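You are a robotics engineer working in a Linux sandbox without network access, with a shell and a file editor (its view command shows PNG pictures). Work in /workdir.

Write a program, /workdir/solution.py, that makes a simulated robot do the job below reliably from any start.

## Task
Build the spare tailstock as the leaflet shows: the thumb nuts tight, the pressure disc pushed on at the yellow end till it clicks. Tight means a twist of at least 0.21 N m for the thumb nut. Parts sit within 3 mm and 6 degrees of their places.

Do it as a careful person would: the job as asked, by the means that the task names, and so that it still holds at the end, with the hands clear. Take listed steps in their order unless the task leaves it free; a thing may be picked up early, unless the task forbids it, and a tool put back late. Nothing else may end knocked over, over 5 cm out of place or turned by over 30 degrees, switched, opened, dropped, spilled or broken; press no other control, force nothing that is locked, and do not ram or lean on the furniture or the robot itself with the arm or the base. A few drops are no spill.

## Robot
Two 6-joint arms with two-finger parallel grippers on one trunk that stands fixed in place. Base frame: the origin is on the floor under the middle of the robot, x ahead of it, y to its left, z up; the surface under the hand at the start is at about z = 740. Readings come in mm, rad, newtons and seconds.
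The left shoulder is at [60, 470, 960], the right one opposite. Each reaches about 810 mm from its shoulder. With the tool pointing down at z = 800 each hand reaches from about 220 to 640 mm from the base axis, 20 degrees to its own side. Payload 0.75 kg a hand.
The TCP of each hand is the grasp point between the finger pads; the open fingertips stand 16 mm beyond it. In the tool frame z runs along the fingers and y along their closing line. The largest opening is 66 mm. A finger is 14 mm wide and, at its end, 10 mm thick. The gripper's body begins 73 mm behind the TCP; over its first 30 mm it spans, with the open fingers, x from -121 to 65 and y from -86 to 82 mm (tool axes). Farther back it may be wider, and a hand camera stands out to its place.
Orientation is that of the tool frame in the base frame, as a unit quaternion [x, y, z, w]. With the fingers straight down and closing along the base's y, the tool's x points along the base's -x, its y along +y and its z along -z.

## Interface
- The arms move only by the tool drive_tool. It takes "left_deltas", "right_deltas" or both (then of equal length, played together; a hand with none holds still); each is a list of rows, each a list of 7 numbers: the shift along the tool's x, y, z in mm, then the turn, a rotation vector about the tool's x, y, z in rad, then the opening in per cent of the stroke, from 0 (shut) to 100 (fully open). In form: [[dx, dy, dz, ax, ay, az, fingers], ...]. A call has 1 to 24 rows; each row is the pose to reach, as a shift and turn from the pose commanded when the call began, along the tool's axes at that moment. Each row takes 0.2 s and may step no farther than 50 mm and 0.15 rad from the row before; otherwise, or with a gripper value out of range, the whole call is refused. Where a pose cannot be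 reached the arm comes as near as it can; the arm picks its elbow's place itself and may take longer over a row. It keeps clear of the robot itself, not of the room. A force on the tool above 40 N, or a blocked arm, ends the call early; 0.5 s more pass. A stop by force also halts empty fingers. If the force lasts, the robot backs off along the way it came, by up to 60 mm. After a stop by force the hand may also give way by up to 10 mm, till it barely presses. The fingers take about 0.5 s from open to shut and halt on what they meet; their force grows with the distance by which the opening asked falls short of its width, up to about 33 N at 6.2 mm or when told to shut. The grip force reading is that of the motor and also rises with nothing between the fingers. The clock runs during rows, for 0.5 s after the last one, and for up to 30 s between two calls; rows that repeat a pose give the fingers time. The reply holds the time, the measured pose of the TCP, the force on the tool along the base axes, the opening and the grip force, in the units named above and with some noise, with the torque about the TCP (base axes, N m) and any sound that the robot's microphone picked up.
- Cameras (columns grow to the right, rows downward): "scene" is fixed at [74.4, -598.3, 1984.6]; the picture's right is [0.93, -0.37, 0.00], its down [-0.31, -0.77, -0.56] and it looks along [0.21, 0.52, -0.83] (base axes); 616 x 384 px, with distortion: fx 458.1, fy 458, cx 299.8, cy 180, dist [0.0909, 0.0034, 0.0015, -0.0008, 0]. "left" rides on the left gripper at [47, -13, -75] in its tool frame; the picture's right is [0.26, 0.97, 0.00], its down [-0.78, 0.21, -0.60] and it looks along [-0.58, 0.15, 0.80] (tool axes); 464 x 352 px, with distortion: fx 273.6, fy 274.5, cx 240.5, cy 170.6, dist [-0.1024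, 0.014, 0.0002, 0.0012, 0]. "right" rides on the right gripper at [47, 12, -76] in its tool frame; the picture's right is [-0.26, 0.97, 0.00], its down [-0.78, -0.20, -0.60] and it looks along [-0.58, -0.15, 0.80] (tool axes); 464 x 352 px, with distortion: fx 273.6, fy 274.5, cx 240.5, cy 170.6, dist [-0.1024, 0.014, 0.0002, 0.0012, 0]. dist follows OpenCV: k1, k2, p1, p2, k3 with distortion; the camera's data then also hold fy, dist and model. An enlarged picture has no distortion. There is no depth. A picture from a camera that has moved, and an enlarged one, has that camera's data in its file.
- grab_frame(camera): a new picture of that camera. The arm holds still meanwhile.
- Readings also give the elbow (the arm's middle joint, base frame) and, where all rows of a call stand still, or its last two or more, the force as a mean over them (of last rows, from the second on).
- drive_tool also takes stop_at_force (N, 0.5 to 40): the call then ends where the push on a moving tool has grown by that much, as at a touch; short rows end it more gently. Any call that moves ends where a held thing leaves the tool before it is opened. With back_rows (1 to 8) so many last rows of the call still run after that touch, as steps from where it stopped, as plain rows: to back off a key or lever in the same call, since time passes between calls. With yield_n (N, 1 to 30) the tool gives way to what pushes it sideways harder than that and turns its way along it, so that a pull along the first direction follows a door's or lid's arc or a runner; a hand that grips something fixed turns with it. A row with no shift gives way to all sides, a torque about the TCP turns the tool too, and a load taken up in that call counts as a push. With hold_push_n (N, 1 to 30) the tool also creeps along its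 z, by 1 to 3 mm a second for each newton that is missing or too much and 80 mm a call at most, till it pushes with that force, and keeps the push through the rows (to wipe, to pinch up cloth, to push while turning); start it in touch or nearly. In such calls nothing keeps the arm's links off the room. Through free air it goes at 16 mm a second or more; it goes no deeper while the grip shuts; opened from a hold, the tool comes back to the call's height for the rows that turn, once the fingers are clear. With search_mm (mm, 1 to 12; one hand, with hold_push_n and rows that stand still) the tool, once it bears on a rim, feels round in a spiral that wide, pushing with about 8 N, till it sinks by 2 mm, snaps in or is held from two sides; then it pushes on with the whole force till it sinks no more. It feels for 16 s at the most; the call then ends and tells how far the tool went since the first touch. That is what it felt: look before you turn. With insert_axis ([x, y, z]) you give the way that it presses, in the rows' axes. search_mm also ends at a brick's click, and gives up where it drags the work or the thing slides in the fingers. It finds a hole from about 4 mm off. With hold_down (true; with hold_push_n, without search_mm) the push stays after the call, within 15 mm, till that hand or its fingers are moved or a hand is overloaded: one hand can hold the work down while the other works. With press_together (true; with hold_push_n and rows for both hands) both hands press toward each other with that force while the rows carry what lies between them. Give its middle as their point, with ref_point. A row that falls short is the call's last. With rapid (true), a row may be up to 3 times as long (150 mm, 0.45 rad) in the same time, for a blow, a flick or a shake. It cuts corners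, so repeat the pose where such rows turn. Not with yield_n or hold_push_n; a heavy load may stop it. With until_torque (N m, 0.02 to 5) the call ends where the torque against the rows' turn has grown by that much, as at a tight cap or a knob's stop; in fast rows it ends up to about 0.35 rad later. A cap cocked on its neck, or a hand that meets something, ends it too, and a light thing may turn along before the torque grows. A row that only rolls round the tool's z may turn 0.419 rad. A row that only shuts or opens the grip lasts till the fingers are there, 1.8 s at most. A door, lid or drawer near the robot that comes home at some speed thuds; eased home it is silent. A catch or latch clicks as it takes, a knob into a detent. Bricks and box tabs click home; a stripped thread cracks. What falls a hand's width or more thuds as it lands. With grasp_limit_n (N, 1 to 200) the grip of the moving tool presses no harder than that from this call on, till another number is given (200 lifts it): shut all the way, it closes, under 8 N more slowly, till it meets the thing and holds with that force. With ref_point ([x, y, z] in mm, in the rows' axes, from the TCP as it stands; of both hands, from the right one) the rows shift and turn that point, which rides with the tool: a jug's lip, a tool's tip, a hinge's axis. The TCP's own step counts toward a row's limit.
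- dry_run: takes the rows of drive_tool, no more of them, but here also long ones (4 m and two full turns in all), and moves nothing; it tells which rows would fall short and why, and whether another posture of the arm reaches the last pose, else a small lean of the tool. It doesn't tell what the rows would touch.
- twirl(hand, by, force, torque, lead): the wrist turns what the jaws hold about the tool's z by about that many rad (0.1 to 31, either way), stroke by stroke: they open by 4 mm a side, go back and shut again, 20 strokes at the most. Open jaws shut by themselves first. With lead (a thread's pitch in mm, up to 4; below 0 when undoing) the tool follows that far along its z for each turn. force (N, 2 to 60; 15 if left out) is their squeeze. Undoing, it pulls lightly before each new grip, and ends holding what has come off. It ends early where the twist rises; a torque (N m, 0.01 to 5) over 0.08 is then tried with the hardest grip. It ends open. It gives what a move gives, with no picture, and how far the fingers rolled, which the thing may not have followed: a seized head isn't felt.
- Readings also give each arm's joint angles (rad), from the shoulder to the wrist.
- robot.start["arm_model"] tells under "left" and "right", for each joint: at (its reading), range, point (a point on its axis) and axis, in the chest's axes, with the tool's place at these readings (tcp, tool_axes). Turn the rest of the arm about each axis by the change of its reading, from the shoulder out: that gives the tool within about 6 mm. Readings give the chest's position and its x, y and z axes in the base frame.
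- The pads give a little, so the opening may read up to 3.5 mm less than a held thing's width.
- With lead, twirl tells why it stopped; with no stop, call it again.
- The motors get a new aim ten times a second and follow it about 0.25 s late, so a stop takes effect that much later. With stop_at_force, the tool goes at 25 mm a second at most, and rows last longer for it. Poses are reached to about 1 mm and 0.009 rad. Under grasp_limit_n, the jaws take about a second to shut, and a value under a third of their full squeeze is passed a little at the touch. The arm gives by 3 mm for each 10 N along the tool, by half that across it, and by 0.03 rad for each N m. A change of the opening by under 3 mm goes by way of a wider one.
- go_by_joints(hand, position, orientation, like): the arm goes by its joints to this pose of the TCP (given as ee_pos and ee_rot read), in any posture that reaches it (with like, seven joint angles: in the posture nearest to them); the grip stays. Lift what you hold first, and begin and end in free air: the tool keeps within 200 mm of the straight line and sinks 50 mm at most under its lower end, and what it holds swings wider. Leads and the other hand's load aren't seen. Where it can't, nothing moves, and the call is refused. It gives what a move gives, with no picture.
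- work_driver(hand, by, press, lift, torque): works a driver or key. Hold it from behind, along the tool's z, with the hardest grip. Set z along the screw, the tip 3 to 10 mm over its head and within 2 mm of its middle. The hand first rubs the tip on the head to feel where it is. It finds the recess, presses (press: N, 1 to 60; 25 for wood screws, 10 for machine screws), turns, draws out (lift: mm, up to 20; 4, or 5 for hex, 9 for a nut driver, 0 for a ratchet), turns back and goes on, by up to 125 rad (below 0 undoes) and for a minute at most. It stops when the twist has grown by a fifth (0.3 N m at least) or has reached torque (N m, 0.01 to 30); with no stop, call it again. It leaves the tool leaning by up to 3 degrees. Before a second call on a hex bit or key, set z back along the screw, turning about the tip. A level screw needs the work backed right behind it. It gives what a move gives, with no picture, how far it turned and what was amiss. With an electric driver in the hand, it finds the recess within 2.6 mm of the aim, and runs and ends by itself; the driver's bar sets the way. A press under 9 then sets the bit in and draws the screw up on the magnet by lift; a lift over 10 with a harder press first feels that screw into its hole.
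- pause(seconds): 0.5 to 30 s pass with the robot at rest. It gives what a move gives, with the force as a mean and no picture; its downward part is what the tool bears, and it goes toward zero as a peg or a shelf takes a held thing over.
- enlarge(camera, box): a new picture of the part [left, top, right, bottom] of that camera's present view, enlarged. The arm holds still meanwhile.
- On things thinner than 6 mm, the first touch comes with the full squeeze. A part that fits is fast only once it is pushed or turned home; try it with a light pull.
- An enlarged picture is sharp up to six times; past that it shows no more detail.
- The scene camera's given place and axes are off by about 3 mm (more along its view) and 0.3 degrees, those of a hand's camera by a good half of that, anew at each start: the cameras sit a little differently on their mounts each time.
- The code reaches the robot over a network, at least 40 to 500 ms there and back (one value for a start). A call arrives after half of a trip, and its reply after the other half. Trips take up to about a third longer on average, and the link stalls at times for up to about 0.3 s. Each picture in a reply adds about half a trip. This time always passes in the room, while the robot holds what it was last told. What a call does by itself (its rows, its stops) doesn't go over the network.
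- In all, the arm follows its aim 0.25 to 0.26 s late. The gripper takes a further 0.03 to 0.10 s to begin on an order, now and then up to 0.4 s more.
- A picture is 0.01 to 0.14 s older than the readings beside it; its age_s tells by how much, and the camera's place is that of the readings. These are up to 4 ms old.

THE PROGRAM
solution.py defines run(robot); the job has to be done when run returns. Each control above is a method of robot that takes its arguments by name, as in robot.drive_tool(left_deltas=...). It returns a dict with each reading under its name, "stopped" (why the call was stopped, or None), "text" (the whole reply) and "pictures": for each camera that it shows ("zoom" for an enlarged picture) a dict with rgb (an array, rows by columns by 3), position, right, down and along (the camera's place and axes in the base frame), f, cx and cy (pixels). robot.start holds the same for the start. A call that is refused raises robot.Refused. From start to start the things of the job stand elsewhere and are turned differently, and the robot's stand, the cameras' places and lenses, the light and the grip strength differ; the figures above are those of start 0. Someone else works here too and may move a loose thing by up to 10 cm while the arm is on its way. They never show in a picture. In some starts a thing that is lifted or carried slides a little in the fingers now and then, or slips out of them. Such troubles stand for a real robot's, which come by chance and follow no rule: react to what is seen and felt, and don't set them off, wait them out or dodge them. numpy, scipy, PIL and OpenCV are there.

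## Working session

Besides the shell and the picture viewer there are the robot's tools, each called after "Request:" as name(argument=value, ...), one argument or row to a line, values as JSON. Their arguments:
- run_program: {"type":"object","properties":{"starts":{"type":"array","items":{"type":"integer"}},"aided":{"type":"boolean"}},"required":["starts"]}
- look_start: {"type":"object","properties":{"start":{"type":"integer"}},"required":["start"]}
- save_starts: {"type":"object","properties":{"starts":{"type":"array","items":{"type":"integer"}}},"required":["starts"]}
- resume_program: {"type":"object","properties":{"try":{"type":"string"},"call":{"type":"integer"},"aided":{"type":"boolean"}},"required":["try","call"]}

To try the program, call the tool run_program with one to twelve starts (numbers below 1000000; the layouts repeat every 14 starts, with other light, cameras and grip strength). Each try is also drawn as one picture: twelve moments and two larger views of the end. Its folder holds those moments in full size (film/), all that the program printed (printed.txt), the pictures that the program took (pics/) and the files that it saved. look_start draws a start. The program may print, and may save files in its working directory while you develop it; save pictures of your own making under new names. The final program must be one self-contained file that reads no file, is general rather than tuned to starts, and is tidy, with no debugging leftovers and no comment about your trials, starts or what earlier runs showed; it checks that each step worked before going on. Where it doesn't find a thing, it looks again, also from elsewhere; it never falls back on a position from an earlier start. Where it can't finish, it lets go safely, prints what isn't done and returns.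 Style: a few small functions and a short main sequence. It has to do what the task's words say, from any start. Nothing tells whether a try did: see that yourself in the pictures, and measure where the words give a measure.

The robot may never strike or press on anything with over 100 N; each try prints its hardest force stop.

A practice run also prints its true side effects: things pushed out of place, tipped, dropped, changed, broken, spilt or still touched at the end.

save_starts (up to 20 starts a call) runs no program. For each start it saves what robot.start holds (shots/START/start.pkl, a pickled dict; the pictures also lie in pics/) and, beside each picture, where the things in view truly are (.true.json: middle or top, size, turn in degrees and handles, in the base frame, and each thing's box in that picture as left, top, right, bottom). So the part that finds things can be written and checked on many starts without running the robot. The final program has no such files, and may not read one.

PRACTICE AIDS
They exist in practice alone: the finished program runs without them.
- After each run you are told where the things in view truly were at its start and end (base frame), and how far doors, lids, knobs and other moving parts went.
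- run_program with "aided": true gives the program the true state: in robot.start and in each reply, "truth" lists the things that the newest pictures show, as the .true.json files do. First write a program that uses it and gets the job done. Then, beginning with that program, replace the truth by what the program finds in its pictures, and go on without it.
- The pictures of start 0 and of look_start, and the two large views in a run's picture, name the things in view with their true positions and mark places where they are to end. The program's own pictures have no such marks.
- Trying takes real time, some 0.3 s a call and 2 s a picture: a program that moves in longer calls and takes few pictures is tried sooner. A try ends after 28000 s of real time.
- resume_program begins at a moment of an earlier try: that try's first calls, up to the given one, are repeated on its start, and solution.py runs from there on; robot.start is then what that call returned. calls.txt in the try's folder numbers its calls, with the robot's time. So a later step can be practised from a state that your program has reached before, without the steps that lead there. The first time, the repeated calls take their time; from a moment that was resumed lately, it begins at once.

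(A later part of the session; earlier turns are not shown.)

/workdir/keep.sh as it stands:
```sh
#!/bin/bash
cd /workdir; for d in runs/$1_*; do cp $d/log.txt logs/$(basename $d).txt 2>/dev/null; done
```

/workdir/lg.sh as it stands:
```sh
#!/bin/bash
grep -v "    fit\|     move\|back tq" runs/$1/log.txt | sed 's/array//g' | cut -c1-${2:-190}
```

Request:
run_program(
  starts=[0,2,3,4,5,6,7,8,10,11,12,13],
  aided=true,
)

```text
start 0: the program ran to its end; ended at 556 s after 262 calls; force stops 0; side effects: ts block1 on the floor; picture: runs/032_start0/film.png
truly, at the start (base frame, mm): 
truly, at the end (base frame, mm): 
[260 552s] Stopped: found no part for it that can be picked up. Not done: a block, a lower shell, a lower shell, the spindle, an upper shell, an upper shell, a cap, a cap, a thumb nut, a thumb nut, a thumb nut, a thumb nut, the pressure disc
[261 552s] real time 768

start 2: the program ran to its end; ended at 4991 s after 1757 calls; force stops 23, the hardest at 44 N; side effects: none; picture: runs/032_start2/film.png
truly, at the start (base frame, mm): 
truly, at the end (base frame, mm): bearing half middle [439.0, 51.0, 782.0], turned 91.0 degrees; bearing half middle [440.0, -50.0, 803.0], turned -90.0 degrees; bearing block middle [439.0, 50.0, 777.0], turned 90.0 degrees; bearing cap middle [439.0, -51.0, 817.0], turned 90.0 degrees; bearing half middle [440.0, -50.0, 782.0], turned -89.0 degrees; bearing half middle [439.0, 51.0, 803.0], turned 91.0 degrees; bearing block middle [440.0, -49.0, 777.0], turned 90.0 degrees; bearing cap middle [439.0, 50.0, 817.0], turned -90.0 degrees; steel spindle middle [440.0, -14.0, 792.0], turned 1.0 degrees; thumb nut middle [395.0, 50.0, 825.0], turned 139.0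 degrees; thumb nut middle [485.0, 50.0, 826.0], turned 63.0 degrees; thumb nut middle [485.0, -50.0, 825.0], turned 121.0 degrees; thumb nut middle [395.0, -50.0, 825.0], turned 44.0 degrees; pressure disc middle [441.0, -108.0, 792.0], turned 1.0 degrees
[1756 4991s] real time 7501

start 3: the program ran to its end; ended at 2628 s after 887 calls; force stops 0; side effects: none; picture: runs/032_start3/film.png
truly, at the start (base frame, mm): bearing half middle [520.0, 502.0, 750.0], turned -89.0 degrees; bearing half middle [432.0, -196.0, 750.0], turned -113.0 degrees; bearing block middle [341.0, 340.0, 761.0], turned 132.0 degrees; bearing cap middle [540.0, -206.0, 759.0], turned -150.0 degrees; bearing half middle [452.0, 393.0, 750.0], turned -50.0 degrees; bearing half middle [629.0, -196.0, 750.0], turned -85.0 degrees; bearing block middle [415.0, 509.0, 761.0], turned 168.0 degrees; bearing cap middle [550.0, -45.0, 759.0], turned 66.0 degrees; steel spindle middle [601.0, 240.0, 773.0], turned 176.0 degrees; thumb nut middle [428.0, -101.0, 753.0], turned 127.0 degrees; thumb nut middle [324.0, -181.0, 762.0], turned -85.0 degrees; thumb nut middle [320.0, -239.0, 762.0], turned -15.0 degrees; thumb nut middle [362.0, -327.0, 753.0], turned 148.0 degrees; pressure disc middle [589.0, 79.0, 777.0], turned 178.0 degrees; nut board middle [333.0, -180.0, 748.0], turned -91.0 degrees; spindle rest middle [597.0, 196.0, 755.0], turned -94.0 degrees
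truly, at the end (base frame, mm): bearing half middle [439.0, 199.0, 803.0], turned 90.0 degrees; bearing half middle [440.0, 100.0, 803.0], turned 90.0 degrees; bearing block middle [439.0, 199.0, 777.0], turned -90.0 degrees; bearing cap middle [440.0, 99.0, 817.0], turned -90.0 degrees; bearing half middle [440.0, 99.0, 782.0], turned -89.0 degrees; bearing half middle [439.0, 199.0, 782.0], turned 91.0 degrees; bearing block middle [440.0, 99.0, 777.0], turned -90.0 degrees; bearing cap middle [395.0, -104.0, 759.0], turned 7.0 degrees; steel spindle middle [440.0, 133.0, 792.0], turned -179.0 degrees; thumb nut middle [429.0, -100.0, 753.0], turned 128.0 degrees; thumb nut middle [324.0, -181.0, 762.0], turned -85.0 degrees; thumb nut middle [320.0, -239.0, 762.0], turned -15.0 degrees; thumb nut middle [362.0, -327.0, 753.0], turned 148.0 degrees; pressure disc middle [591.0, 76.0, 777.0], turned 177.0 degrees
[885 2619s] Stopped: found no part for it that can be picked up. Not done: a cap, a thumb nut, a thumb nut, a thumb nut, a thumb nut, the pressure disc
[886 2619s] real time 4180

start 4: the program ran to its end; ended at 1133 s after 459 calls; force stops 0; side effects: ts high1 on the floor; picture: runs/032_start4/film.png
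truly, at the start (base frame, mm): 
truly, at the end (base frame, mm): bearing half middle [441.0, 251.0, 782.0], turned 90.0 degrees; bearing half middle [440.0, 150.0, 803.0], turned -90.0 degrees; bearing block middle [440.0, 150.0, 777.0], turned -90.0 degrees; bearing cap middle [320.0, 252.0, 759.0], turned 6.0 degrees; bearing half middle [440.0, 150.0, 782.0], turned 90.0 degrees; bearing block middle [441.0, 251.0, 777.0], turned -90.0 degrees; bearing cap middle [523.0, -12.0, 759.0], turned -155.0 degrees; steel spindle middle [441.0, 183.0, 793.0], turned 180.0 degrees; thumb nut middle [431.0, -20.0, 753.0], turned -172.0 degrees; thumb nut middle [294.0, 28.0, 753.0], turned -175.0 degrees; thumb nut middle [354.0, -87.0, 762.0], turned -134.0 degrees; thumb nut middle [328.0, -224.0, 753.0], turned -137.0 degrees; pressure disc middle [601.0, 138.0, 777.0], turned -165.0 degrees
[457 1123s] Stopped: found no part for it that can be picked up. Not done: an upper shell, a cap, a cap, a thumb nut, a thumb nut, a thumb nut, a thumb nut, the pressure disc
[458 1123s] real time 2181

start 5: the program ran to its end; ended at 1117 s after 398 calls; force stops 0; side effects: none; picture: runs/032_start5/film.png
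truly, at the start (base frame, mm): bearing half middle [453.0, 308.0, 750.0], turned 15.0 degrees; bearing half middle [385.0, -152.0, 750.0], turned -101.0 degrees; bearing block middle [318.0, 424.0, 761.0], turned -158.0 degrees; bearing cap middle [391.0, -44.0, 759.0], turned -94.0 degrees; bearing half middle [251.0, 309.0, 750.0], turned 31.0 degrees; bearing half middle [448.0, -236.0, 750.0], turned -108.0 degrees; bearing block middle [496.0, 509.0, 761.0], turned -6.0 degrees; bearing cap middle [495.0, -100.0, 759.0], turned -173.0 degrees; steel spindle middle [541.0, 203.0, 773.0], turned -174.0 degrees; thumb nut middle [285.0, -105.0, 762.0], turned -90.0 degrees; thumb nut middle [347.0, -205.0, 753.0], turned -179.0 degrees; thumb nut middle [351.0, -302.0, 753.0], turned -126.0 degrees; pressure disc middle [559.0, 43.0, 777.0], turned -171.0 degrees; nut board middle [285.0, -130.0, 748.0], turned -90.0 degrees; spindle rest middle [545.0, 159.0, 755.0], turned -84.0 degrees; leaflet middle [724.0, 101.0, 873.0], turned -93.0 degrees
truly, at the end (base frame, mm): bearing half middle [453.0, 309.0, 750.0], turned 15.0 degrees; bearing half middle [385.0, -152.0, 750.0], turned -101.0 degrees; bearing block middle [390.0, 99.0, 777.0], turned 90.0 degrees; bearing cap middle [391.0, -44.0, 759.0], turned -94.0 degrees; bearing half middle [251.0, 309.0, 750.0], turned 31.0 degrees; bearing half middle [448.0, -236.0, 750.0], turned -108.0 degrees; bearing block middle [446.0, 266.0, 769.0], turned -99.0 degrees; bearing cap middle [495.0, -100.0, 759.0], turned -173.0 degrees; steel spindle middle [543.0, 203.0, 773.0], turned -174.0 degrees; thumb nut middle [256.0, 40.0, 753.0], turned -90.0 degrees; thumb nut middle [285.0, -105.0, 762.0], turned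 -90.0 degrees; thumb nut middle [347.0, -205.0, 753.0], turned -179.0 degrees; thumb nut middle [351.0, -302.0, 753.0], turned -126.0 degrees; pressure disc middle [560.0, 42.0, 777.0], turned -171.0 degrees
[396 1104s] Stopped: found no part for it that can be picked up. Not done: a block, a lower shell, a lower shell, the spindle, an upper shell, an upper shell, a cap, a cap, a thumb nut, a thumb nut, a thumb nut, a thumb nut, the pressure disc
[397 1104s] real time 2455

start 6: the program ran to its end; ended at 1307 s after 479 calls; force stops 0; side effects: none; picture: runs/032_start6/film.png
truly, at the start (base frame, mm): 
truly, at the end (base frame, mm): bearing half middle [390.0, 101.0, 782.0], turned 90.0 degrees; bearing half middle [390.0, 100.0, 803.0], turned 90.0 degrees; bearing block middle [390.0, 201.0, 777.0], turned 90.0 degrees; bearing cap middle [439.0, -165.0, 759.0], turned -101.0 degrees; bearing half middle [390.0, 200.0, 782.0], turned 90.0 degrees; bearing half middle [389.0, 200.0, 803.0], turned -90.0 degrees; bearing block middle [389.0, 100.0, 777.0], turned 90.0 degrees; bearing cap middle [376.0, 8.0, 759.0], turned 93.0 degrees; steel spindle middle [390.0, 134.0, 792.0], turned 180.0 degrees; thumb nut middle [247.0, 1.0, 753.0], turned 166.0 degrees; thumb nut middle [304.0, -149.0, 762.0], turned -92.0 degrees; thumb nut middle [218.0, -124.0, 753.0], turned -111.0 degrees; thumb nut middle [294.0, -305.0, 753.0], turned 45.0 degrees; pressure disc middle [554.0, 33.0, 777.0], turned 175.0 degrees
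[477 1294s] Stopped: found no part for it that can be picked up. Not done: an upper shell, a cap, a cap, a thumb nut, a thumb nut, a thumb nut, a thumb nut, the pressure disc
[478 1294s] real time 2431

start 7: the program ran to its end; ended at 1566 s after 567 calls; force stops 1, the hardest at 40 N; side effects: none; picture: runs/032_start7/film.png
truly, at the start (base frame, mm): bearing half middle [559.0, 400.0, 750.0], turned 127.0 degrees; bearing half middle [427.0, -152.0, 750.0], turned -82.0 degrees; bearing block middle [322.0, 499.0, 761.0], turned -158.0 degrees; bearing cap middle [631.0, -231.0, 759.0], turned 17.0 degrees; bearing half middle [459.0, 497.0, 750.0], turned 0.0 degrees; bearing half middle [497.0, -119.0, 750.0], turned -109.0 degrees; bearing block middle [306.0, 275.0, 761.0], turned -36.0 degrees; bearing cap middle [514.0, 30.0, 759.0], turned -79.0 degrees; steel spindle middle [623.0, 235.0, 773.0], turned 179.0 degrees; thumb nut middle [411.0, 4.0, 753.0], turned -173.0 degrees; thumb nut middle [289.0, -59.0, 753.0], turned -113.0 degrees; thumb nut middle [490.0, -55.0, 753.0], turned 101.0 degrees; thumb nut middle [421.0, -218.0, 753.0], turned -135.0 degrees; pressure disc middle [621.0, 73.0, 777.0], turned -178.0 degrees; nut board middle [335.0, -80.0, 748.0], turned -90.0 degrees; spindle rest middle [621.0, 191.0, 755.0], turned -91.0 degrees
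truly, at the end (base frame, mm): bearing half middle [441.0, 250.0, 782.0], turned 90.0 degrees; bearing half middle [441.0, 250.0, 803.0], turned -90.0 degrees; bearing block middle [441.0, 149.0, 777.0], turned -90.0 degrees; bearing cap middle [426.0, 195.0, 802.0], turned -90.0 degrees; bearing half middle [441.0, 149.0, 782.0], turned -90.0 degrees; bearing half middle [441.0, 149.0, 803.0], turned -90.0 degrees; bearing block middle [441.0, 250.0, 777.0], turned 90.0 degrees; bearing cap middle [441.0, 149.0, 817.0], turned 90.0 degrees; steel spindle middle [441.0, 183.0, 792.0], turned 180.0 degrees; thumb nut middle [408.0, -15.0, 752.0], turned -143.0 degrees; thumb nut middle [289.0, -59.0, 753.0], turned -113.0 degrees; thumb nut middle [490.0, -55.0, 753.0], turned 101.0 degrees; thumb nut middle [421.0, -218.0, 753.0], turned -135.0 degrees; pressure disc middle [621.0, 73.0, 777.0], turned -179.0 degrees
[565 1553s] Stopped: found no part for it that can be picked up. Not done: a cap, a thumb nut, a thumb nut, a thumb nut, a thumb nut, the pressure disc
[566 1553s] real time 2759

start 8: the program ran to its end; ended at 2953 s after 1348 calls; force stops 234, the hardest at 60 N; side effects: none; picture: runs/032_start8/film.png
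truly, at the start (base frame, mm): 
truly, at the end (base frame, mm): bearing half middle [390.0, 98.0, 782.0], turned -90.0 degrees; bearing half middle [390.0, 99.0, 803.0], turned 90.0 degrees; bearing block middle [390.0, 99.0, 777.0], turned 90.0 degrees; bearing cap middle [391.0, 199.0, 817.0], turned 90.0 degrees; bearing half middle [390.0, 199.0, 782.0], turned 90.0 degrees; bearing half middle [390.0, 199.0, 803.0], turned 90.0 degrees; bearing block middle [390.0, 199.0, 777.0], turned 90.0 degrees; bearing cap middle [390.0, 99.0, 817.0], turned 90.0 degrees; steel spindle middle [390.0, 133.0, 792.0], turned 180.0 degrees; thumb nut middle [435.0, 200.0, 825.0], turned -50.0 degrees; thumb nut middle [402.0, -55.0, 753.0], turned 25.0 degrees; thumb nut middle [345.0, 200.0, 833.0], turned 166.0 degrees; thumb nut middle [352.0, -8.0, 753.0], turned 83.0 degrees; pressure disc middle [569.0, 115.0, 777.0], turned 179.0 degrees
[1344 2944s] Stopped: it does not go into its place. Not done: a thumb nut, a thumb nut, a thumb nut, the pressure disc
[1347 2953s] real time 4924

start 10: the program ran to its end; ended at 813 s after 297 calls; force stops 0; side effects: none; picture: runs/032_start10/film.png
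truly, at the start (base frame, mm): bearing half middle [566.0, 260.0, 750.0], turned -171.0 degrees; bearing half middle [443.0, -283.0, 750.0], turned -89.0 degrees; bearing block middle [342.0, 213.0, 761.0], turned 85.0 degrees; bearing cap middle [378.0, -131.0, 759.0], turned -83.0 degrees; bearing half middle [313.0, 147.0, 750.0], turned 112.0 degrees; bearing half middle [538.0, -355.0, 750.0], turned -86.0 degrees; bearing block middle [300.0, 388.0, 761.0], turned -89.0 degrees; bearing cap middle [554.0, -261.0, 759.0], turned 180.0 degrees; steel spindle middle [534.0, 31.0, 773.0], turned -178.0 degrees; thumb nut middle [275.0, -136.0, 753.0], turned -69.0 degrees; thumb nut middle [232.0, -244.0, 753.0], turned 79.0 degrees; thumb nut middle [342.0, -317.0, 753.0], turned -72.0 degrees; thumb nut middle [501.0, -425.0, 753.0], turned 54.0 degrees; pressure disc middle [538.0, -130.0, 777.0], turned -176.0 degrees; nut board middle [285.0, -280.0, 748.0], turned -90.0 degrees; spindle rest middle [534.0, -13.0, 755.0], turned -88.0 degrees
truly, at the end (base frame, mm): bearing half middle [566.0, 260.0, 750.0], turned -171.0 degrees; bearing half middle [443.0, -283.0, 750.0], turned -89.0 degrees; bearing block middle [423.0, 163.0, 761.0], turned -103.0 degrees; bearing cap middle [378.0, -131.0, 759.0], turned -83.0 degrees; bearing half middle [313.0, 147.0, 750.0], turned 112.0 degrees; bearing half middle [538.0, -355.0, 750.0], turned -86.0 degrees; bearing block middle [391.0, -51.0, 777.0], turned 90.0 degrees; bearing cap middle [554.0, -261.0, 759.0], turned 180.0 degrees; steel spindle middle [534.0, 31.0, 773.0], turned -178.0 degrees; thumb nut middle [275.0, -136.0, 753.0], turned -69.0 degrees; thumb nut middle [232.0, -244.0, 753.0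], turned 79.0 degrees; thumb nut middle [342.0, -317.0, 753.0], turned -72.0 degrees; thumb nut middle [501.0, -425.0, 753.0], turned 54.0 degrees; pressure disc middle [538.0, -130.0, 777.0], turned -176.0 degrees; nut board middle [285.0, -280.0, 748.0], turned -90.0 degrees
[295 806s] Stopped: found no part for it that can be picked up. Not done: a block, a lower shell, a lower shell, the spindle, an upper shell, an upper shell, a cap, a cap, a thumb nut, a thumb nut, a thumb nut, a thumb nut, the pressure disc
[296 806s] real time 1643

start 11: the program ran to its end; ended at 3092 s after 1099 calls; force stops 8, the hardest at 40 N; side effects: none; picture: runs/032_start11/film.png
truly, at the start (base frame, mm): 
truly, at the end (base frame, mm): bearing half middle [440.0, 51.0, 782.0], turned -90.0 degrees; bearing half middle [440.0, 151.0, 803.0], turned 90.0 degrees; bearing block middle [440.0, 50.0, 777.0], turned 90.0 degrees; bearing cap middle [439.0, 151.0, 817.0], turned -90.0 degrees; bearing half middle [440.0, 151.0, 782.0], turned 90.0 degrees; bearing half middle [440.0, 50.0, 803.0], turned -90.0 degrees; bearing block middle [440.0, 150.0, 777.0], turned 90.0 degrees; bearing cap middle [439.0, 50.0, 817.0], turned 90.0 degrees; steel spindle middle [440.0, 86.0, 792.0], turned -180.0 degrees; thumb nut middle [395.0, 50.0, 825.0], turned -50.0 degrees; thumb nut middle [485.0, 50.0, 825.0], turned 83.0 degrees; thumb nut middle [485.0, 150.0, 825.0], turned -136.0 degrees; thumb nut middle [395.0, 150.0, 825.0], turned -72.0 degrees; pressure disc middle [441.0, -8.0, 792.0], turned -180.0 degrees
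[1098 3091s] real time 4425

start 12: the program ran to its end; ended at 2308 s after 941 calls; force stops 145, the hardest at 61 N; side effects: none; picture: runs/032_start12/film.png
truly, at the start (base frame, mm): 
truly, at the end (base frame, mm): 
[937 2300s] Stopped: it does not go into its place. Not done: a block, a block, a lower shell, a lower shell, the spindle, an upper shell, an upper shell, a cap, a cap, a thumb nut, a thumb nut, a thumb nut, a thumb nut, the pressure disc
[940 2307s] real time 3249

start 13: the program ran to its end; ended at 2207 s after 948 calls; force stops 154, the hardest at 59 N; side effects: none; picture: runs/032_start13/film.png
truly, at the start (base frame, mm): 
truly, at the end (base frame, mm): 
[945 2202s] Stopped: it does not go into its place. Not done: a block, a block, a lower shell, a lower shell, the spindle, an upper shell, an upper shell, a cap, a cap, a thumb nut, a thumb nut, a thumb nut, a thumb nut, the pressure disc
[947 2207s] real time 3205
```

```bash
cd /workdir; ./keep.sh 032; ./lg.sh 032_start13 230 | head -60
```

```text
[14 17s] survey pla[388  42] spi[543  68] blo[328 231] blo[310 346] cap[ 575 -158] she[475 394] she[ 521 -312]F she[479 262] she[ 458 -203]F dis[532 -48]S spi[548 111]S nut[ 347 -155] nut[ 280 -191] missing ['nut board', 'cap', 'n
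[71 209s] search [420.  50. 740.] [('nut board', (([ 277., -219.,  748.]), 1.0)), ('cap', (([ 375., -451.,  759.]), 1.0)), ('nut', (([ 368., -304.,  754.]), 1.0)), ('nut', (([ 258., -406.,  754.]), 1.0))]
[71 209s] ===== 0 a block real 239 errors [ 0.7  0.5 -1.2 -2.3  1.6 -2. ] [ 0.1  0.  -0.4 -0.7  1.   0.5]
[76 224s] inspect block left [330. 237. 761.] -> [(([329.6, 236.9, 760.9]), 1.0)]
[76 224s] take block left at [330. 237. 761.] tool z [-0.06  0.06 -1.  ] cost 2.5 legs 1 w 28 relay None
[81 232s]   taken True width 27.8 of 28
[83 235s] INJECT block near [391.  -7. 881.]
[84 240s] SLIPPED block from [329. 237. 788.] at [390.  -2. 884.] w 41.8 rows 23
[86 243s] TEXT grab_frame ['taken']
[87 243s] TEXT grab_frame ['taken']
[87 243s]   truth []
[95 264s]   confirm True block  [393.  29. 769.] [392.  28. 769.] [-0. -1. -0.] true []
[95 264s] search [390.  -2. 740.] [('block', (([392.,  28., 769.]), -0.0))]
[101 290s]   confirm True block  [313. 354. 761.] [312. 354. 761.] [ 0. -0.  1.] true []
[101 290s] inspect block left [312. 355. 761.] -> [(([311.8, 353.7, 761. ]), 1.0)]
[101 290s] take block left at [312. 354. 761.] tool z [ 0.  0. -1.] cost 6.9 legs 1 w 40.5 relay None
[106 306s]   taken True width 40.6 of 40.5
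[116 328s] STOPPED drive_tool stopped in row 11 (left hand): the force on the tool passed its limit at 46 N (the readings are from after the stop); the commanded pose is now the measured one
[116 328s]   sweep 3.5 short [ 1.1 -1.1 31.4]
[117 329s] STOPPED drive_tool stopped in row 7 (left hand): the force on the tool passed its limit at 43 N (the readings are from after the stop); the commanded pose is now the measured one
[118 331s] STOPPED drive_tool stopped in row 6 (left hand): the force on the tool passed its limit at 40 N (the readings are from after the stop); the commanded pose is now the measured one
[118 331s]   sweep 5 short [ 1.5 -0.8 31.9]
[119 332s] STOPPED drive_tool stopped in row 3 (left hand): the force on the tool passed its limit at 40 N (the readings are from after the stop); the commanded pose is now the measured one
[120 334s] STOPPED drive_tool stopped in row 6 (left hand): the force on the tool passed its limit at 46 N (the readings are from after the stop); the commanded pose is now the measured one
[130 347s]   sweep 3.5 short [ 0.9 -1.3  4.5]
[133 356s]   sweep 3.5 short [ 0.8 -1.3 31.2]
[134 358s] STOPPED drive_tool stopped in row 8 (left hand): the force on the tool passed its limit at 40 N (the readings are from after the stop); the commanded pose is now the measured one
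[135 360s] STOPPED drive_tool stopped in row 6 (left hand): the force on the tool passed its limit at 48 N (the readings are from after the stop); the commanded pose is now the measured one
[135 360s]   sweep 5 short [ 1.2 -0.9 31.5]
[136 362s] STOPPED drive_tool stopped in row 7 (left hand): the force on the tool passed its limit at 42 N (the readings are from after the stop); the commanded pose is now the measured one
[137 363s] STOPPED drive_tool stopped in row 6 (left hand): the force on the tool passed its limit at 41 N (the readings are from after the stop); the commanded pose is now the measured one
[147 378s] STOPPED drive_tool stopped in row 12 (left hand): the force on the tool passed its limit at 45 N (the readings are from after the stop); the commanded pose is now the measured one
[147 378s]   sweep 3.5 short [-0.7 -1.2 31. ]
[148 380s] STOPPED drive_tool stopped in row 7 (left hand): the force on the tool passed its limit at 40 N (the readings are from after the stop); the commanded pose is now the measured one
[149 381s] STOPPED drive_tool stopped in row 6 (left hand): the force on the tool passed its limit at 40 N (the readings are from after the stop); the commanded pose is now the measured one
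[149 381s]   sweep 5 short [ 1.1 -1.2 32.2]
[150 383s] STOPPED drive_tool stopped in row 7 (left hand): the force on the tool passed its limit at 40 N (the readings are from after the stop); the commanded pose is now the measured one
[151 385s] STOPPED drive_tool stopped in row 6 (left hand): the force on the tool passed its limit at 42 N (the readings are from after the stop); the commanded pose is now the measured one
[152 388s]   mounted False [ 3.33 -5.35 81.47 -3.16 -1.96  0.45] tool [-36.56  -3.5  117.04] q6 -2.54 w 40.6 F [6.8, -10.1, -3.5] [0.07, 0.11, -0.05]
[164 413s]   confirm True block  [309. 354. 761.] [309. 354. 761.] [ 0. -0.  1.] true []
[164 413s] inspect block left [313. 354. 761.] -> [(([309. , 353.8, 761. ]), 1.0)]
[164 413s] take block left at [309. 354. 761.] tool z [ 0. -0. -1.] cost 6.9 legs 1 w 40.5 relay None
[169 436s]   taken True width 40.2 of 40.5
[179 458s] STOPPED drive_tool stopped in row 12 (left hand): the force on the tool passed its limit at 40 N (the readings are from after the stop); the commanded pose is now the measured one
[179 458s]   sweep 3.5 short [ 0.4 -0.5 31.5]
[180 460s] STOPPED drive_tool stopped in row 8 (left hand): the force on the tool passed its limit at 40 N (the readings are from after the stop); the commanded pose is now the measured one
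[181 462s] STOPPED drive_tool stopped in row 7 (left hand): the force on the tool passed its limit at 40 N (the readings are from after the stop); the commanded pose is now the measured one
[181 462s]   sweep 5 short [-0.2 -0.9 31.3]
[182 464s] STOPPED drive_tool stopped in row 9 (left hand): the force on the tool passed its limit at 40 N (the readings are from after the stop); the commanded pose is now the measured one
[183 466s] STOPPED drive_tool stopped in row 7 (left hand): the force on the tool passed its limit at 40 N (the readings are from after the stop); the commanded pose is now the measured one
[192 478s]   sweep 3.5 short [ 1.  -1.   3.6]
[195 488s] STOPPED drive_tool stopped in row 12 (left hand): the force on the tool passed its limit at 50 N (the readings are from after the stop); the commanded pose is now the measured one
[195 488s]   sweep 3.5 short [-0.6 -1.2 31.3]
[196 490s] STOPPED drive_tool stopped in row 7 (left hand): the force on the tool passed its limit at 40 N (the readings are from after the stop); the commanded pose is now the measured one
[197 492s] STOPPED drive_tool stopped in row 7 (left hand): the force on the tool passed its limit at 40 N (the readings are from after the stop); the commanded pose is now the measured one
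[197 492s]   sweep 5 short [-0.2 -1.1 32.1]
[198 493s] STOPPED drive_tool stopped in row 7 (left hand): the force on the tool passed its limit at 40 N (the readings are from after the stop); the commanded pose is now the measured one
[199 495s] STOPPED drive_tool stopped in row 7 (left hand): the force on the tool passed its limit at 40 N (the readings are from after the stop); the commanded pose is now the measured one
[212 515s] STOPPED drive_tool stopped in row 12 (left hand): the force on the tool passed its limit at 48 N (the readings are from after the stop); the commanded pose is now the measured one
[212 515s]   sweep 3.5 short [ 0.3 -0.5 30.7]
```

```bash
cd /workdir; ./lg.sh 032_start12 230 | head -40; echo; ./lg.sh 032_start0 230 | head -40
```

```text
[13 16s] survey pla[445 145] spi[612 148] nut[ 340 -133] blo[442 347] blo[435 557] cap[ 615 -159] cap[472 -37] she[576 407] she[310 165] she[ 490 -136]F she[ 406 -213]F dis[614  32]S spi[612 193]S nut[321  64] nut[ 274 -147] nut[ 
[28 80s] ===== 0 a block real 112 errors [-0.2  0.2 -0.5 -1.9  1.2  2.6] [-0.1  0.2  0.3 -1.8  3.2 -0.4]
[30 85s] inspect block left [442. 347. 761.] -> [(([434.9, 345.9, 761. ]), 1.0)]
[30 85s] take block left at [435. 346. 761.] tool z [-0. -0. -1.] cost 2.1 legs 1 w 28 relay None
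[35 96s]   taken True width 27.7 of 28
[38 102s] INJECT block near [442.  96. 878.]
[39 105s] SLIPPED block from [436.  97. 878.] at [436.  95. 865.] w 41.9 rows 6
[41 108s] TEXT grab_frame ['taken']
[42 108s] TEXT grab_frame ['taken']
[42 108s]   truth []
[47 114s]   confirm True block  [426. 138. 769.] [425. 137. 769.] [ 0. -1.  0.] true []
[47 114s] search [436.  95. 740.] [('block', (([425., 137., 769.]), 0.0))]
[50 130s]   confirm True block  [430. 563. 761.] [431. 563. 761.] [0. 0. 1.] true []
[50 130s] inspect block left [435. 557. 761.] -> [(([430.7, 562.7, 761.1]), 1.0)]
[50 130s] take block left at [431. 563. 761.] tool z [ 0.08 -0.04 -1.  ] cost 5.1 legs 1 w 40.5 relay None
[55 148s]   taken True width 40.3 of 40.5
[56 150s] INJECT block near [443.  90. 886.]
[57 154s] SLIPPED block from [450. 597. 807.] at [475.  96. 896.] w 54.6 rows 17
[59 157s] TEXT grab_frame ['taken']
[60 157s] TEXT grab_frame ['taken']
[60 157s]   truth []
[64 162s]   confirm True block odd [471. 145. 805.] [471. 145. 805.] [0. 0. 1.] true []
[64 162s] search [475.  96. 740.] [('block', (([471., 145., 805.]), 1.0))]
[67 175s]   confirm True block odd [471. 145. 805.] [470. 145. 804.] [0.01 0.   1.  ] true []
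[67 175s] inspect block left [471. 145. 805.] -> [(([470.9, 146. , 803.9]), 1.0)]
[67 175s] take block left at [471. 146. 804.] tool z [-0.02  0.08 -1.  ] cost 5.1 legs 1 w 40.5 relay None
[72 193s]   taken True width 40.2 of 40.5
[80 210s]   sweep 3.5 short [ 0.4 -1.2  3.7]
[82 217s]   sweep 5 short [ 0.9 -0.5  5. ]
[85 226s]   sweep 3.5 short [ 0.7 -0.7 29.2]
[86 228s] STOPPED drive_tool stopped in row 7 (left hand): the force on the tool passed its limit at 40 N (the readings are from after the stop); the commanded pose is now the measured one
[87 230s] STOPPED drive_tool stopped in row 6 (left hand): the force on the tool passed its limit at 40 N (the readings are from after the stop); the commanded pose is now the measured one
[87 230s]   sweep 5 short [ 0.2 -0.4 29.4]
[88 232s] STOPPED drive_tool stopped in row 7 (left hand): the force on the tool passed its limit at 40 N (the readings are from after the stop); the commanded pose is now the measured one
[89 234s] STOPPED drive_tool stopped in row 4 (left hand): the force on the tool passed its limit at 40 N (the readings are from after the stop); the commanded pose is now the measured one
[99 250s]   sweep 3.5 short [ 0.8 -1.  30. ]
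[100 253s] STOPPED drive_tool stopped in row 8 (left hand): the force on the tool passed its limit at 40 N (the readings are from after the stop); the commanded pose is now the measured one
[101 254s] STOPPED drive_tool stopped in row 6 (left hand): the force on the tool passed its limit at 43 N (the readings are from after the stop); the commanded pose is now the measured one
[101 254s]   sweep 5 short [ 0.6 -0.  30.5]
[102 257s] STOPPED drive_tool stopped in row 8 (left hand): the force on the tool passed its limit at 40 N (the readings are from after the stop); the commanded pose is now the measured one

[13 15s] survey pla[440 143] spi[578 190] nut[ 347 -124] blo[500 366] blo[307 202] cap[ 484 -253] cap[605 -77] she[381 571] she[345 343] she[ 456 -191]F she[ 482 -113]F dis[572  74]S spi[581 234]S nut[ 312 -323] nut[492 -55] nut[ 
[28 74s] ===== 0 a block real 130 errors [-0.3  0.2 -0.5  0.1  0.5 -2.6] [-0.7 -0.3 -0.1  1.4  2.   0.4]
[30 78s] inspect block left [500. 366. 761.] -> [(([499.9, 369. , 761.1]), 1.0)]
[30 78s] take block left at [500. 369. 761.] tool z [ 0. -0. -1.] cost 2.1 legs 1 w 28 relay None
[35 86s]   taken True width 27.8 of 28
[36 88s] INJECT block near [507. 281. 885.]
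[37 92s] TEXT drive_tool ['heard: thud']
[37 92s] SLIPPED block from [502. 369. 791.] at [499. 253. 877.] w 41.9 rows 23
[39 94s] TEXT grab_frame ['taken']
[40 94s] TEXT grab_frame ['taken']
[40 94s]   truth []
[44 97s]   confirm True block  [505. 299. 761.] [504. 300. 762.] [-0.04 -0.02  1.  ] true []
[44 97s] search [499. 253. 740.] [('block', (([504., 300., 762.]), 1.0))]
[47 106s]   confirm True block odd [503. 299. 766.] [503. 299. 766.] [-0.07 -0.03  1.  ] true []
[47 106s] inspect block left [504. 300. 762.] -> [(([503.2, 298.5, 765.9]), 1.0)]
[47 106s] take block left at [503. 298. 766.] tool z [ 0.07 -0.01 -1.  ] cost 2.1 legs 1 w 28 relay None
[52 119s]   taken True width 27.7 of 28
[61 133s]   mounted True [ 0.28 -0.57  0.07 -0.23  0.36 -0.03] tool [-0.76 -0.57 20.75] q6 -0.72 w 27.7 F [-5.9, 5.4, -4.2] [-0.03, -0.16, -0.07]
[64 137s]   SEATED leave True [ 0.05 -0.76 -0.1  -0.01  0.09 -0.02] tool [ 0.38 -1.34 65.46] q6 -0.72 w 35.8 F [-0.5, -0.7, -1.4] [-0.13, -0.16, 0.02]
[64 137s] ===== 1 a block real 228 errors [-0.3  0.1 -0.3  0.   0.4 -2.9] [-0.7 -0.4  0.2  1.4  1.9  0.3]
[67 144s]   confirm True block  [304. 204. 761.] [303. 205. 761.] [ 0. -0.  1.] true []
[67 144s] inspect block left [307. 202. 761.] -> [(([301. , 207.6, 760.7]), 1.0)]
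[67 144s] take block left at [301. 208. 761.] tool z [ 0.01 -0.09 -1.  ] cost 2.3 legs 1 w 28 relay None
[72 156s]   taken True width 27.8 of 28
[73 158s] INJECT block near [360. 198. 878.]
[74 161s] TEXT drive_tool ['heard: thud, thud']
[74 161s] SLIPPED block from [303. 207. 790.] at [376. 196. 879.] w 42.0 rows 17
[76 164s] TEXT grab_frame ['taken']
[77 164s] TEXT grab_frame ['taken']
[77 164s]   truth []
[120 238s] survey pla[439 147] spi[578 195] nut[ 345 -120] cap[ 482 -251] cap[605 -74] she[381 578] she[344 349] she[ 454 -189]F she[ 480 -110]F dis[572  78]S spi[582 239]S nut[ 308 -321] nut[491 -52] nut[ 328 -144] nut[258 -18]F 
[120 238s] search [376. 196. 740.] [('block', None)]
[166 337s] survey pla[439 147] spi[578 195] nut[ 344 -120] cap[ 481 -251] cap[604 -75] she[381 578] she[344 349] she[ 453 -189]F she[ 479 -110]F dis[572  77]S spi[581 239]S nut[ 307 -321] nut[490 -51] nut[ 327 -144] nut[256 -18]F 
[166 337s] search [439. 147. 781.] [('block', None)]
[214 448s] survey pla[439 147] spi[579 195] nut[ 344 -120] cap[ 481 -251] cap[604 -74] she[381 578] she[344 350] she[ 453 -189]F she[ 480 -109]F dis[572  78]S spi[582 240]S nut[ 307 -321] nut[491 -51] nut[ 327 -144] nut[256 -18]F 
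[214 448s] search [439. 147. 781.] [('block', None)]
[260 552s] survey pla[439 148] spi[579 195] nut[ 344 -119] cap[ 481 -251] cap[605 -74] she[381 579] she[344 350] she[ 454 -188]F she[ 480 -109]F dis[572  78]S spi[582 240]S nut[ 308 -321] nut[491 -51] nut[ 327 -143] nut[256 -18]F 
[260 552s] search [439. 147. 781.] [('block', None)]
[260 552s] Stopped: found no part for it that can be picked up. Not done: a block, a lower shell, a lower shell, the spindle, an upper shell, an upper shell, a cap, a cap, a thumb nut, a thumb nut, a thumb nut, a thumb nut, the pr
[261 552s] real time 768
```

```bash
cd /workdir; cat > lg2.sh <<'E'
#!/bin/bash
./lg.sh $1 ${2:-170} | grep -v "TEXT grab\|truth \[\]\|survey\|  roll\|  wind\|TEXT pause\|sweep" | sed 's/ true \[\]//; s/the force on the tool passed its limit at/F/; s/(the readings.*//; s/errors.*//; s/ q6 .*//; s/  */ /g'
E
chmod +x lg2.sh; for s in 5 10; do echo "=== $s"; ./lg2.sh 032_start$s | tail -n +2 | tail -42; done
```

```text
=== 5
[67 191s] INJECT block near [476. 221. 882.]
[68 196s] SLIPPED block from [496. 515. 788.] at [459. 194. 877.] w 41.7 rows 27
[71 199s] truth [('bearing block', [318.0, 424.0, 761.0], -158.0, 0), ('bearing block', [446.0, 266.0, 769.0], -99.0, 133)]
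[75 202s] confirm True block odd [449. 268. 766.] [449. 268. 767.] [ 0.08 0.73 -0.67] true [([446., 266., 769.])]
[75 202s] search [459. 194. 740.] [('block', (([449., 268., 767.]), -0.7))]
[78 212s] confirm True block [319. 426. 761.] [319. 426. 761.] [-0. 0. 1.] true [([318., 424., 761.])]
[78 212s] inspect block left [319. 426. 761.] -> [(([319. , 426.3, 761. ]), 1.0)]
[78 212s] take block left at [319. 426. 761.] tool z [ 0. -0. -1.] cost 2.2 legs 1 w 28 relay None
[83 226s] taken True width 27.8 of 28
[84 228s] INJECT block near [408. 178. 882.]
[85 232s] SLIPPED block from [323. 427. 791.] at [405. 143. 880.] w 42.0 rows 21
[88 235s] truth [('bearing block', [403.0, 166.0, 777.0], 161.0, 0), ('bearing block', [446.0, 266.0, 769.0], -99.0, 133)]
[92 238s] confirm True block [405. 167. 776.] [404. 167. 776.] [0. 0. 1.] true [([403., 166., 777.])]
[92 238s] search [405. 143. 740.] [('block', (([404., 167., 776.]), 1.0))]
[95 250s] confirm True block [405. 167. 776.] [405. 167. 776.] [ 0. -0. 1.] true [([403., 166., 777.])]
[95 250s] inspect block left [404. 167. 776.] -> [(([405. , 167.3, 776.3]), 1.0)]
[95 250s] take block left at [405. 167. 776.] tool z [ 0. 0. -1.] cost 2.2 legs 1 w 28 relay None
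[100 264s] taken True width 27.8 of 28
[109 278s] mounted True [ 1.02 -0.83 -0.38 -0.09 0.12 -0.03] tool [ 0.47 -0.82 20.25]
[112 282s] SEATED leave True [ 0.61 -0.82 -0.51 0.03 -0.16 -0.04] tool [ 1.62 -1.99 63.74]
[112 282s] ===== 1 a block real 380 
[115 288s] confirm True block odd [448. 269. 766.] [448. 268. 768.] [-0.08 -0.72 -0.69] true [([446., 266., 769.])]
[115 288s] inspect block left [448. 268. 769.] -> [(([448.4, 267.6, 767.7]), -0.7)]
[118 297s] confirm True block odd [448. 269. 766.] [447. 269. 766.] [ 0.09 0.73 -0.68] true [([446., 266., 769.])]
[118 297s] search [448. 268. 768.] [('block', (([447., 269., 766.]), -0.7))]
[121 307s] confirm True block odd [449. 268. 767.] [448. 268. 767.] [-0.09 -0.72 -0.69] true [([446., 266., 769.])]
[121 307s] inspect block left [447. 269. 766.] -> [(([447.5, 268.2, 766.5]), -0.7)]
[124 317s] confirm True block odd [448. 269. 766.] [447. 269. 765.] [ 0.08 0.73 -0.68] true [([446., 266., 769.])]
[124 317s] search [448. 268. 766.] [('block', (([447., 269., 765.]), -0.7))]
[127 327s] confirm True block odd [448. 269. 768.] [449. 268. 768.] [-0.09 -0.72 -0.69] true [([446., 266., 769.])]
[127 327s] inspect block left [447. 269. 765.] -> [(([448.5, 268.2, 767.7]), -0.7)]
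[164 429s] search [448. 268. 768.] [('block', (([441., 279., 795.]), -0.7))]
[167 451s] inspect block left [441. 279. 795.] -> []
[204 549s] search [441. 279. 795.] [('block', None)]
[242 660s] search [441. 279. 795.] [('block', (([450., 280., 800.]), -0.6))]
[245 682s] inspect block left [450. 280. 800.] -> []
[282 777s] search [450. 280. 800.] [('block', None)]
[320 885s] search [450. 280. 800.] [('block', None)]
[358 993s] search [450. 280. 800.] [('block', None)]
[396 1104s] search [450. 280. 800.] [('block', None)]
[396 1104s] Stopped: found no part for it that can be picked up. Not done: a block, a lower shell, a lower shell, the spindle, an upper shell, an upper shell, a cap, a ca
[397 1104s] real time 2455
=== 10
[38 93s] INJECT block near [388. 120. 871.]
[39 98s] SLIPPED block from [343. 213. 791.] at [387. 112. 866.] w 42.0 rows 43
[42 101s] truth [('bearing block', [423.0, 163.0, 761.0], -103.0, 180), ('bearing block', [300.0, 388.0, 761.0], -89.0, 0)]
[47 106s] confirm True block odd [417. 162. 763.] [419. 162. 758.] [-0.02 0.02 -1. ] true [([423., 163., 761.])]
[47 106s] search [387. 112. 740.] [('block', (([419., 162., 758.]), -1.0))]
[50 118s] confirm True block [299. 389. 761.] [299. 389. 761.] [0. 0. 1.] true [([300., 388., 761.])]
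[50 118s] inspect block left [297. 382. 761.] -> [(([299. , 389.3, 760.9]), 1.0)]
[50 118s] take block left at [299. 389. 761.] tool z [-0.5 0. -0.87] cost 4.2 legs 1 w 28 relay None
[56 133s] taken True width 28.1 of 28
[57 134s] INJECT block near [335. 359. 877.]
[58 138s] TEXT drive_tool ['heard: thud']
[58 138s] SLIPPED block from [305. 390. 790.] at [356. 349. 880.] w 41.9 rows 43
[61 140s] truth [('bearing block', [423.0, 163.0, 761.0], -103.0, 180), ('bearing block', [339.0, 387.0, 761.0], -81.0, 0)]
[65 144s] confirm True block [336. 389. 761.] [337. 389. 761.] [0. 0. 1.] true [([339., 387., 761.])]
[65 144s] search [356. 349. 740.] [('block', (([337., 389., 761.]), 1.0))]
[68 152s] confirm True block [338. 388. 761.] [338. 387. 761.] [-0. -0. 1.] true [([339., 387., 761.])]
[68 152s] inspect block left [337. 389. 761.] -> [(([338.1, 387.4, 761. ]), 1.0)]
[68 152s] take block left at [338. 387. 761.] tool z [-0.42 -0.06 -0.91] cost 4.2 legs 1 w 28 relay None
[73 165s] taken True width 27.8 of 28
[83 186s] mounted True [ 0.24 -0.79 0.25 -0.03 -0.12 -0.06] tool [-3.25 -0.76 20.79]
[86 189s] SEATED leave True [ 0.39 -0.44 0.21 -0.08 0.26 -0.23] tool [-11.3 -1.47 63.58]
[86 189s] ===== 1 a block real 322 
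[90 198s] confirm True block odd [419. 161. 761.] [421. 160. 757.] [-0.04 -0.02 -1. ] true [([423., 163., 761.])]
[90 198s] inspect block left [420. 162. 758.] -> [(([420.8, 160.7, 756.6]), -1.0)]
[93 209s] confirm True block [418. 162. 761.] [418. 163. 761.] [ 0. -0. -1.] true [([423., 163., 761.])]
[93 209s] search [421. 161. 757.] [('block', (([418., 163., 761.]), -1.0))]
[96 220s] confirm True block odd [418. 161. 760.] [420. 160. 756.] [ 0.03 0.03 -1. ] true [([423., 163., 761.])]
[96 220s] inspect block left [418. 163. 761.] -> [(([420.4, 160.3, 756.8]), -1.0)]
[99 232s] confirm True block odd [411. 161. 789.] [413. 162. 780.] [-0.65 0.2 -0.73] true [([423., 163., 761.])]
[99 232s] search [420. 160. 757.] [('block', (([413., 162., 780.]), -0.7))]
[102 245s] confirm True block odd [418. 160. 765.] [421. 159. 758.] [-0.04 -0.02 -1. ] true [([423., 163., 761.])]
[102 245s] inspect block left [413. 162. 780.] -> [(([420.9, 159.9, 757.6]), -1.0)]
[105 260s] confirm True block odd [411. 159. 792.] [414. 162. 784.] [-0.66 0.26 -0.71] true [([423., 163., 761.])]
[105 260s] search [421. 160. 758.] [('block', (([414., 162., 784.]), -0.7))]
[107 278s] inspect block left [414. 162. 784.] -> []
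[153 405s] search [414. 162. 784.] [('block', None)]
[157 423s] confirm False block odd [414. 161. 793.] [415. 162. 788.] [ 0.68 -0.21 -0.7 ] true [([423., 163., 761.])]
[201 540s] search [414. 162. 784.] [('block', None)]
[248 674s] search [414. 162. 784.] [('block', None)]
[295 806s] search [414. 162. 784.] [('block', None)]
[295 806s] Stopped: found no part for it that can be picked up. Not done: a block, a lower shell, a lower shell, the spindle, an upper shell, an upper shell, a cap, a cap
[296 806s] real time 1643
```

```bash
cd /workdir; ls; wc -l src/*.py; cat mk.sh build.sh lg.sh lg2.sh keep.sh
```

```text
build.sh
crop.py
dev_arm.py
dev_armx.py
dev_fit.py
dev_kin.py
dev_models.py
dev_tail.py
devlib.py
e1.py
e2.py
e3.py
e4.py
e5.py
e6.py
e7.py
e8.py
edit.py
exp.py
explib.py
explib2.py
keep.sh
lg.sh
lg2.sh
lib.py
log.txt
logs
lsheet.py
mk.sh
ortho.py
ov.py
pics
plot.py
runs
sheet.py
shots
solution.py
src
start0
t.py
t1.py
t10.py
t11.py
t12.py
t13.py
t14.py
t15.py
t16.py
t17.py
t18.py
t19.py
t2.py
t20.py
t21.py
t22.py
t23.py
t24.py
t25.py
t26.py
t27.py
t28.py
t29.py
t3.py
t33.py
t34.py
t35.py
t36.py
t37.py
t38.py
t4.py
t5.py
t6.py
t7.py
t8.py
t9.py
t_find.py
t_plan.py
tmp
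  161 src/a_geom.py
  164 src/b_parts.py
  280 src/c_sight.py
  295 src/d_arm.py
   89 src/e_bench.py
  214 src/f_find.py
  174 src/g_plan.py
  357 src/h_job.py
 1734 total
#!/bin/bash
# usage: mk.sh STOP_AT [state file] [experiment file]
cd /workdir; ./build.sh
cat lib.py dev_tail.py > solution.py
echo "STOP_AT = ${1:-99}" >> solution.py
if [ -n "$2" ] && [ "$2" != "-" ]; then echo "RESUME = '$(base64 -w0 $2)'" >> solution.py; else echo "RESUME = None" >> solution.py; fi
if [ -n "$3" ]; then cat $3 >> solution.py; fi
python3 -c "import solution"
#!/bin/bash
# dev build: library only
cd /workdir; cat src/[a-z]_*.py > lib.py
#!/bin/bash
grep -v "    fit\|     move\|back tq" runs/$1/log.txt | sed 's/array//g' | cut -c1-${2:-190}
#!/bin/bash
./lg.sh $1 ${2:-170} | grep -v "TEXT grab\|truth \[\]\|survey\|  roll\|  wind\|TEXT pause\|sweep" | sed 's/ true \[\]//; s/the force on the tool passed its limit at/F/; s/(the readings.*//; s/errors.*//; s/ q6 .*//; s/  */ /g'
#!/bin/bash
cd /workdir; for d in runs/$1_*; do cp $d/log.txt logs/$(basename $d).txt 2>/dev/null; done
```

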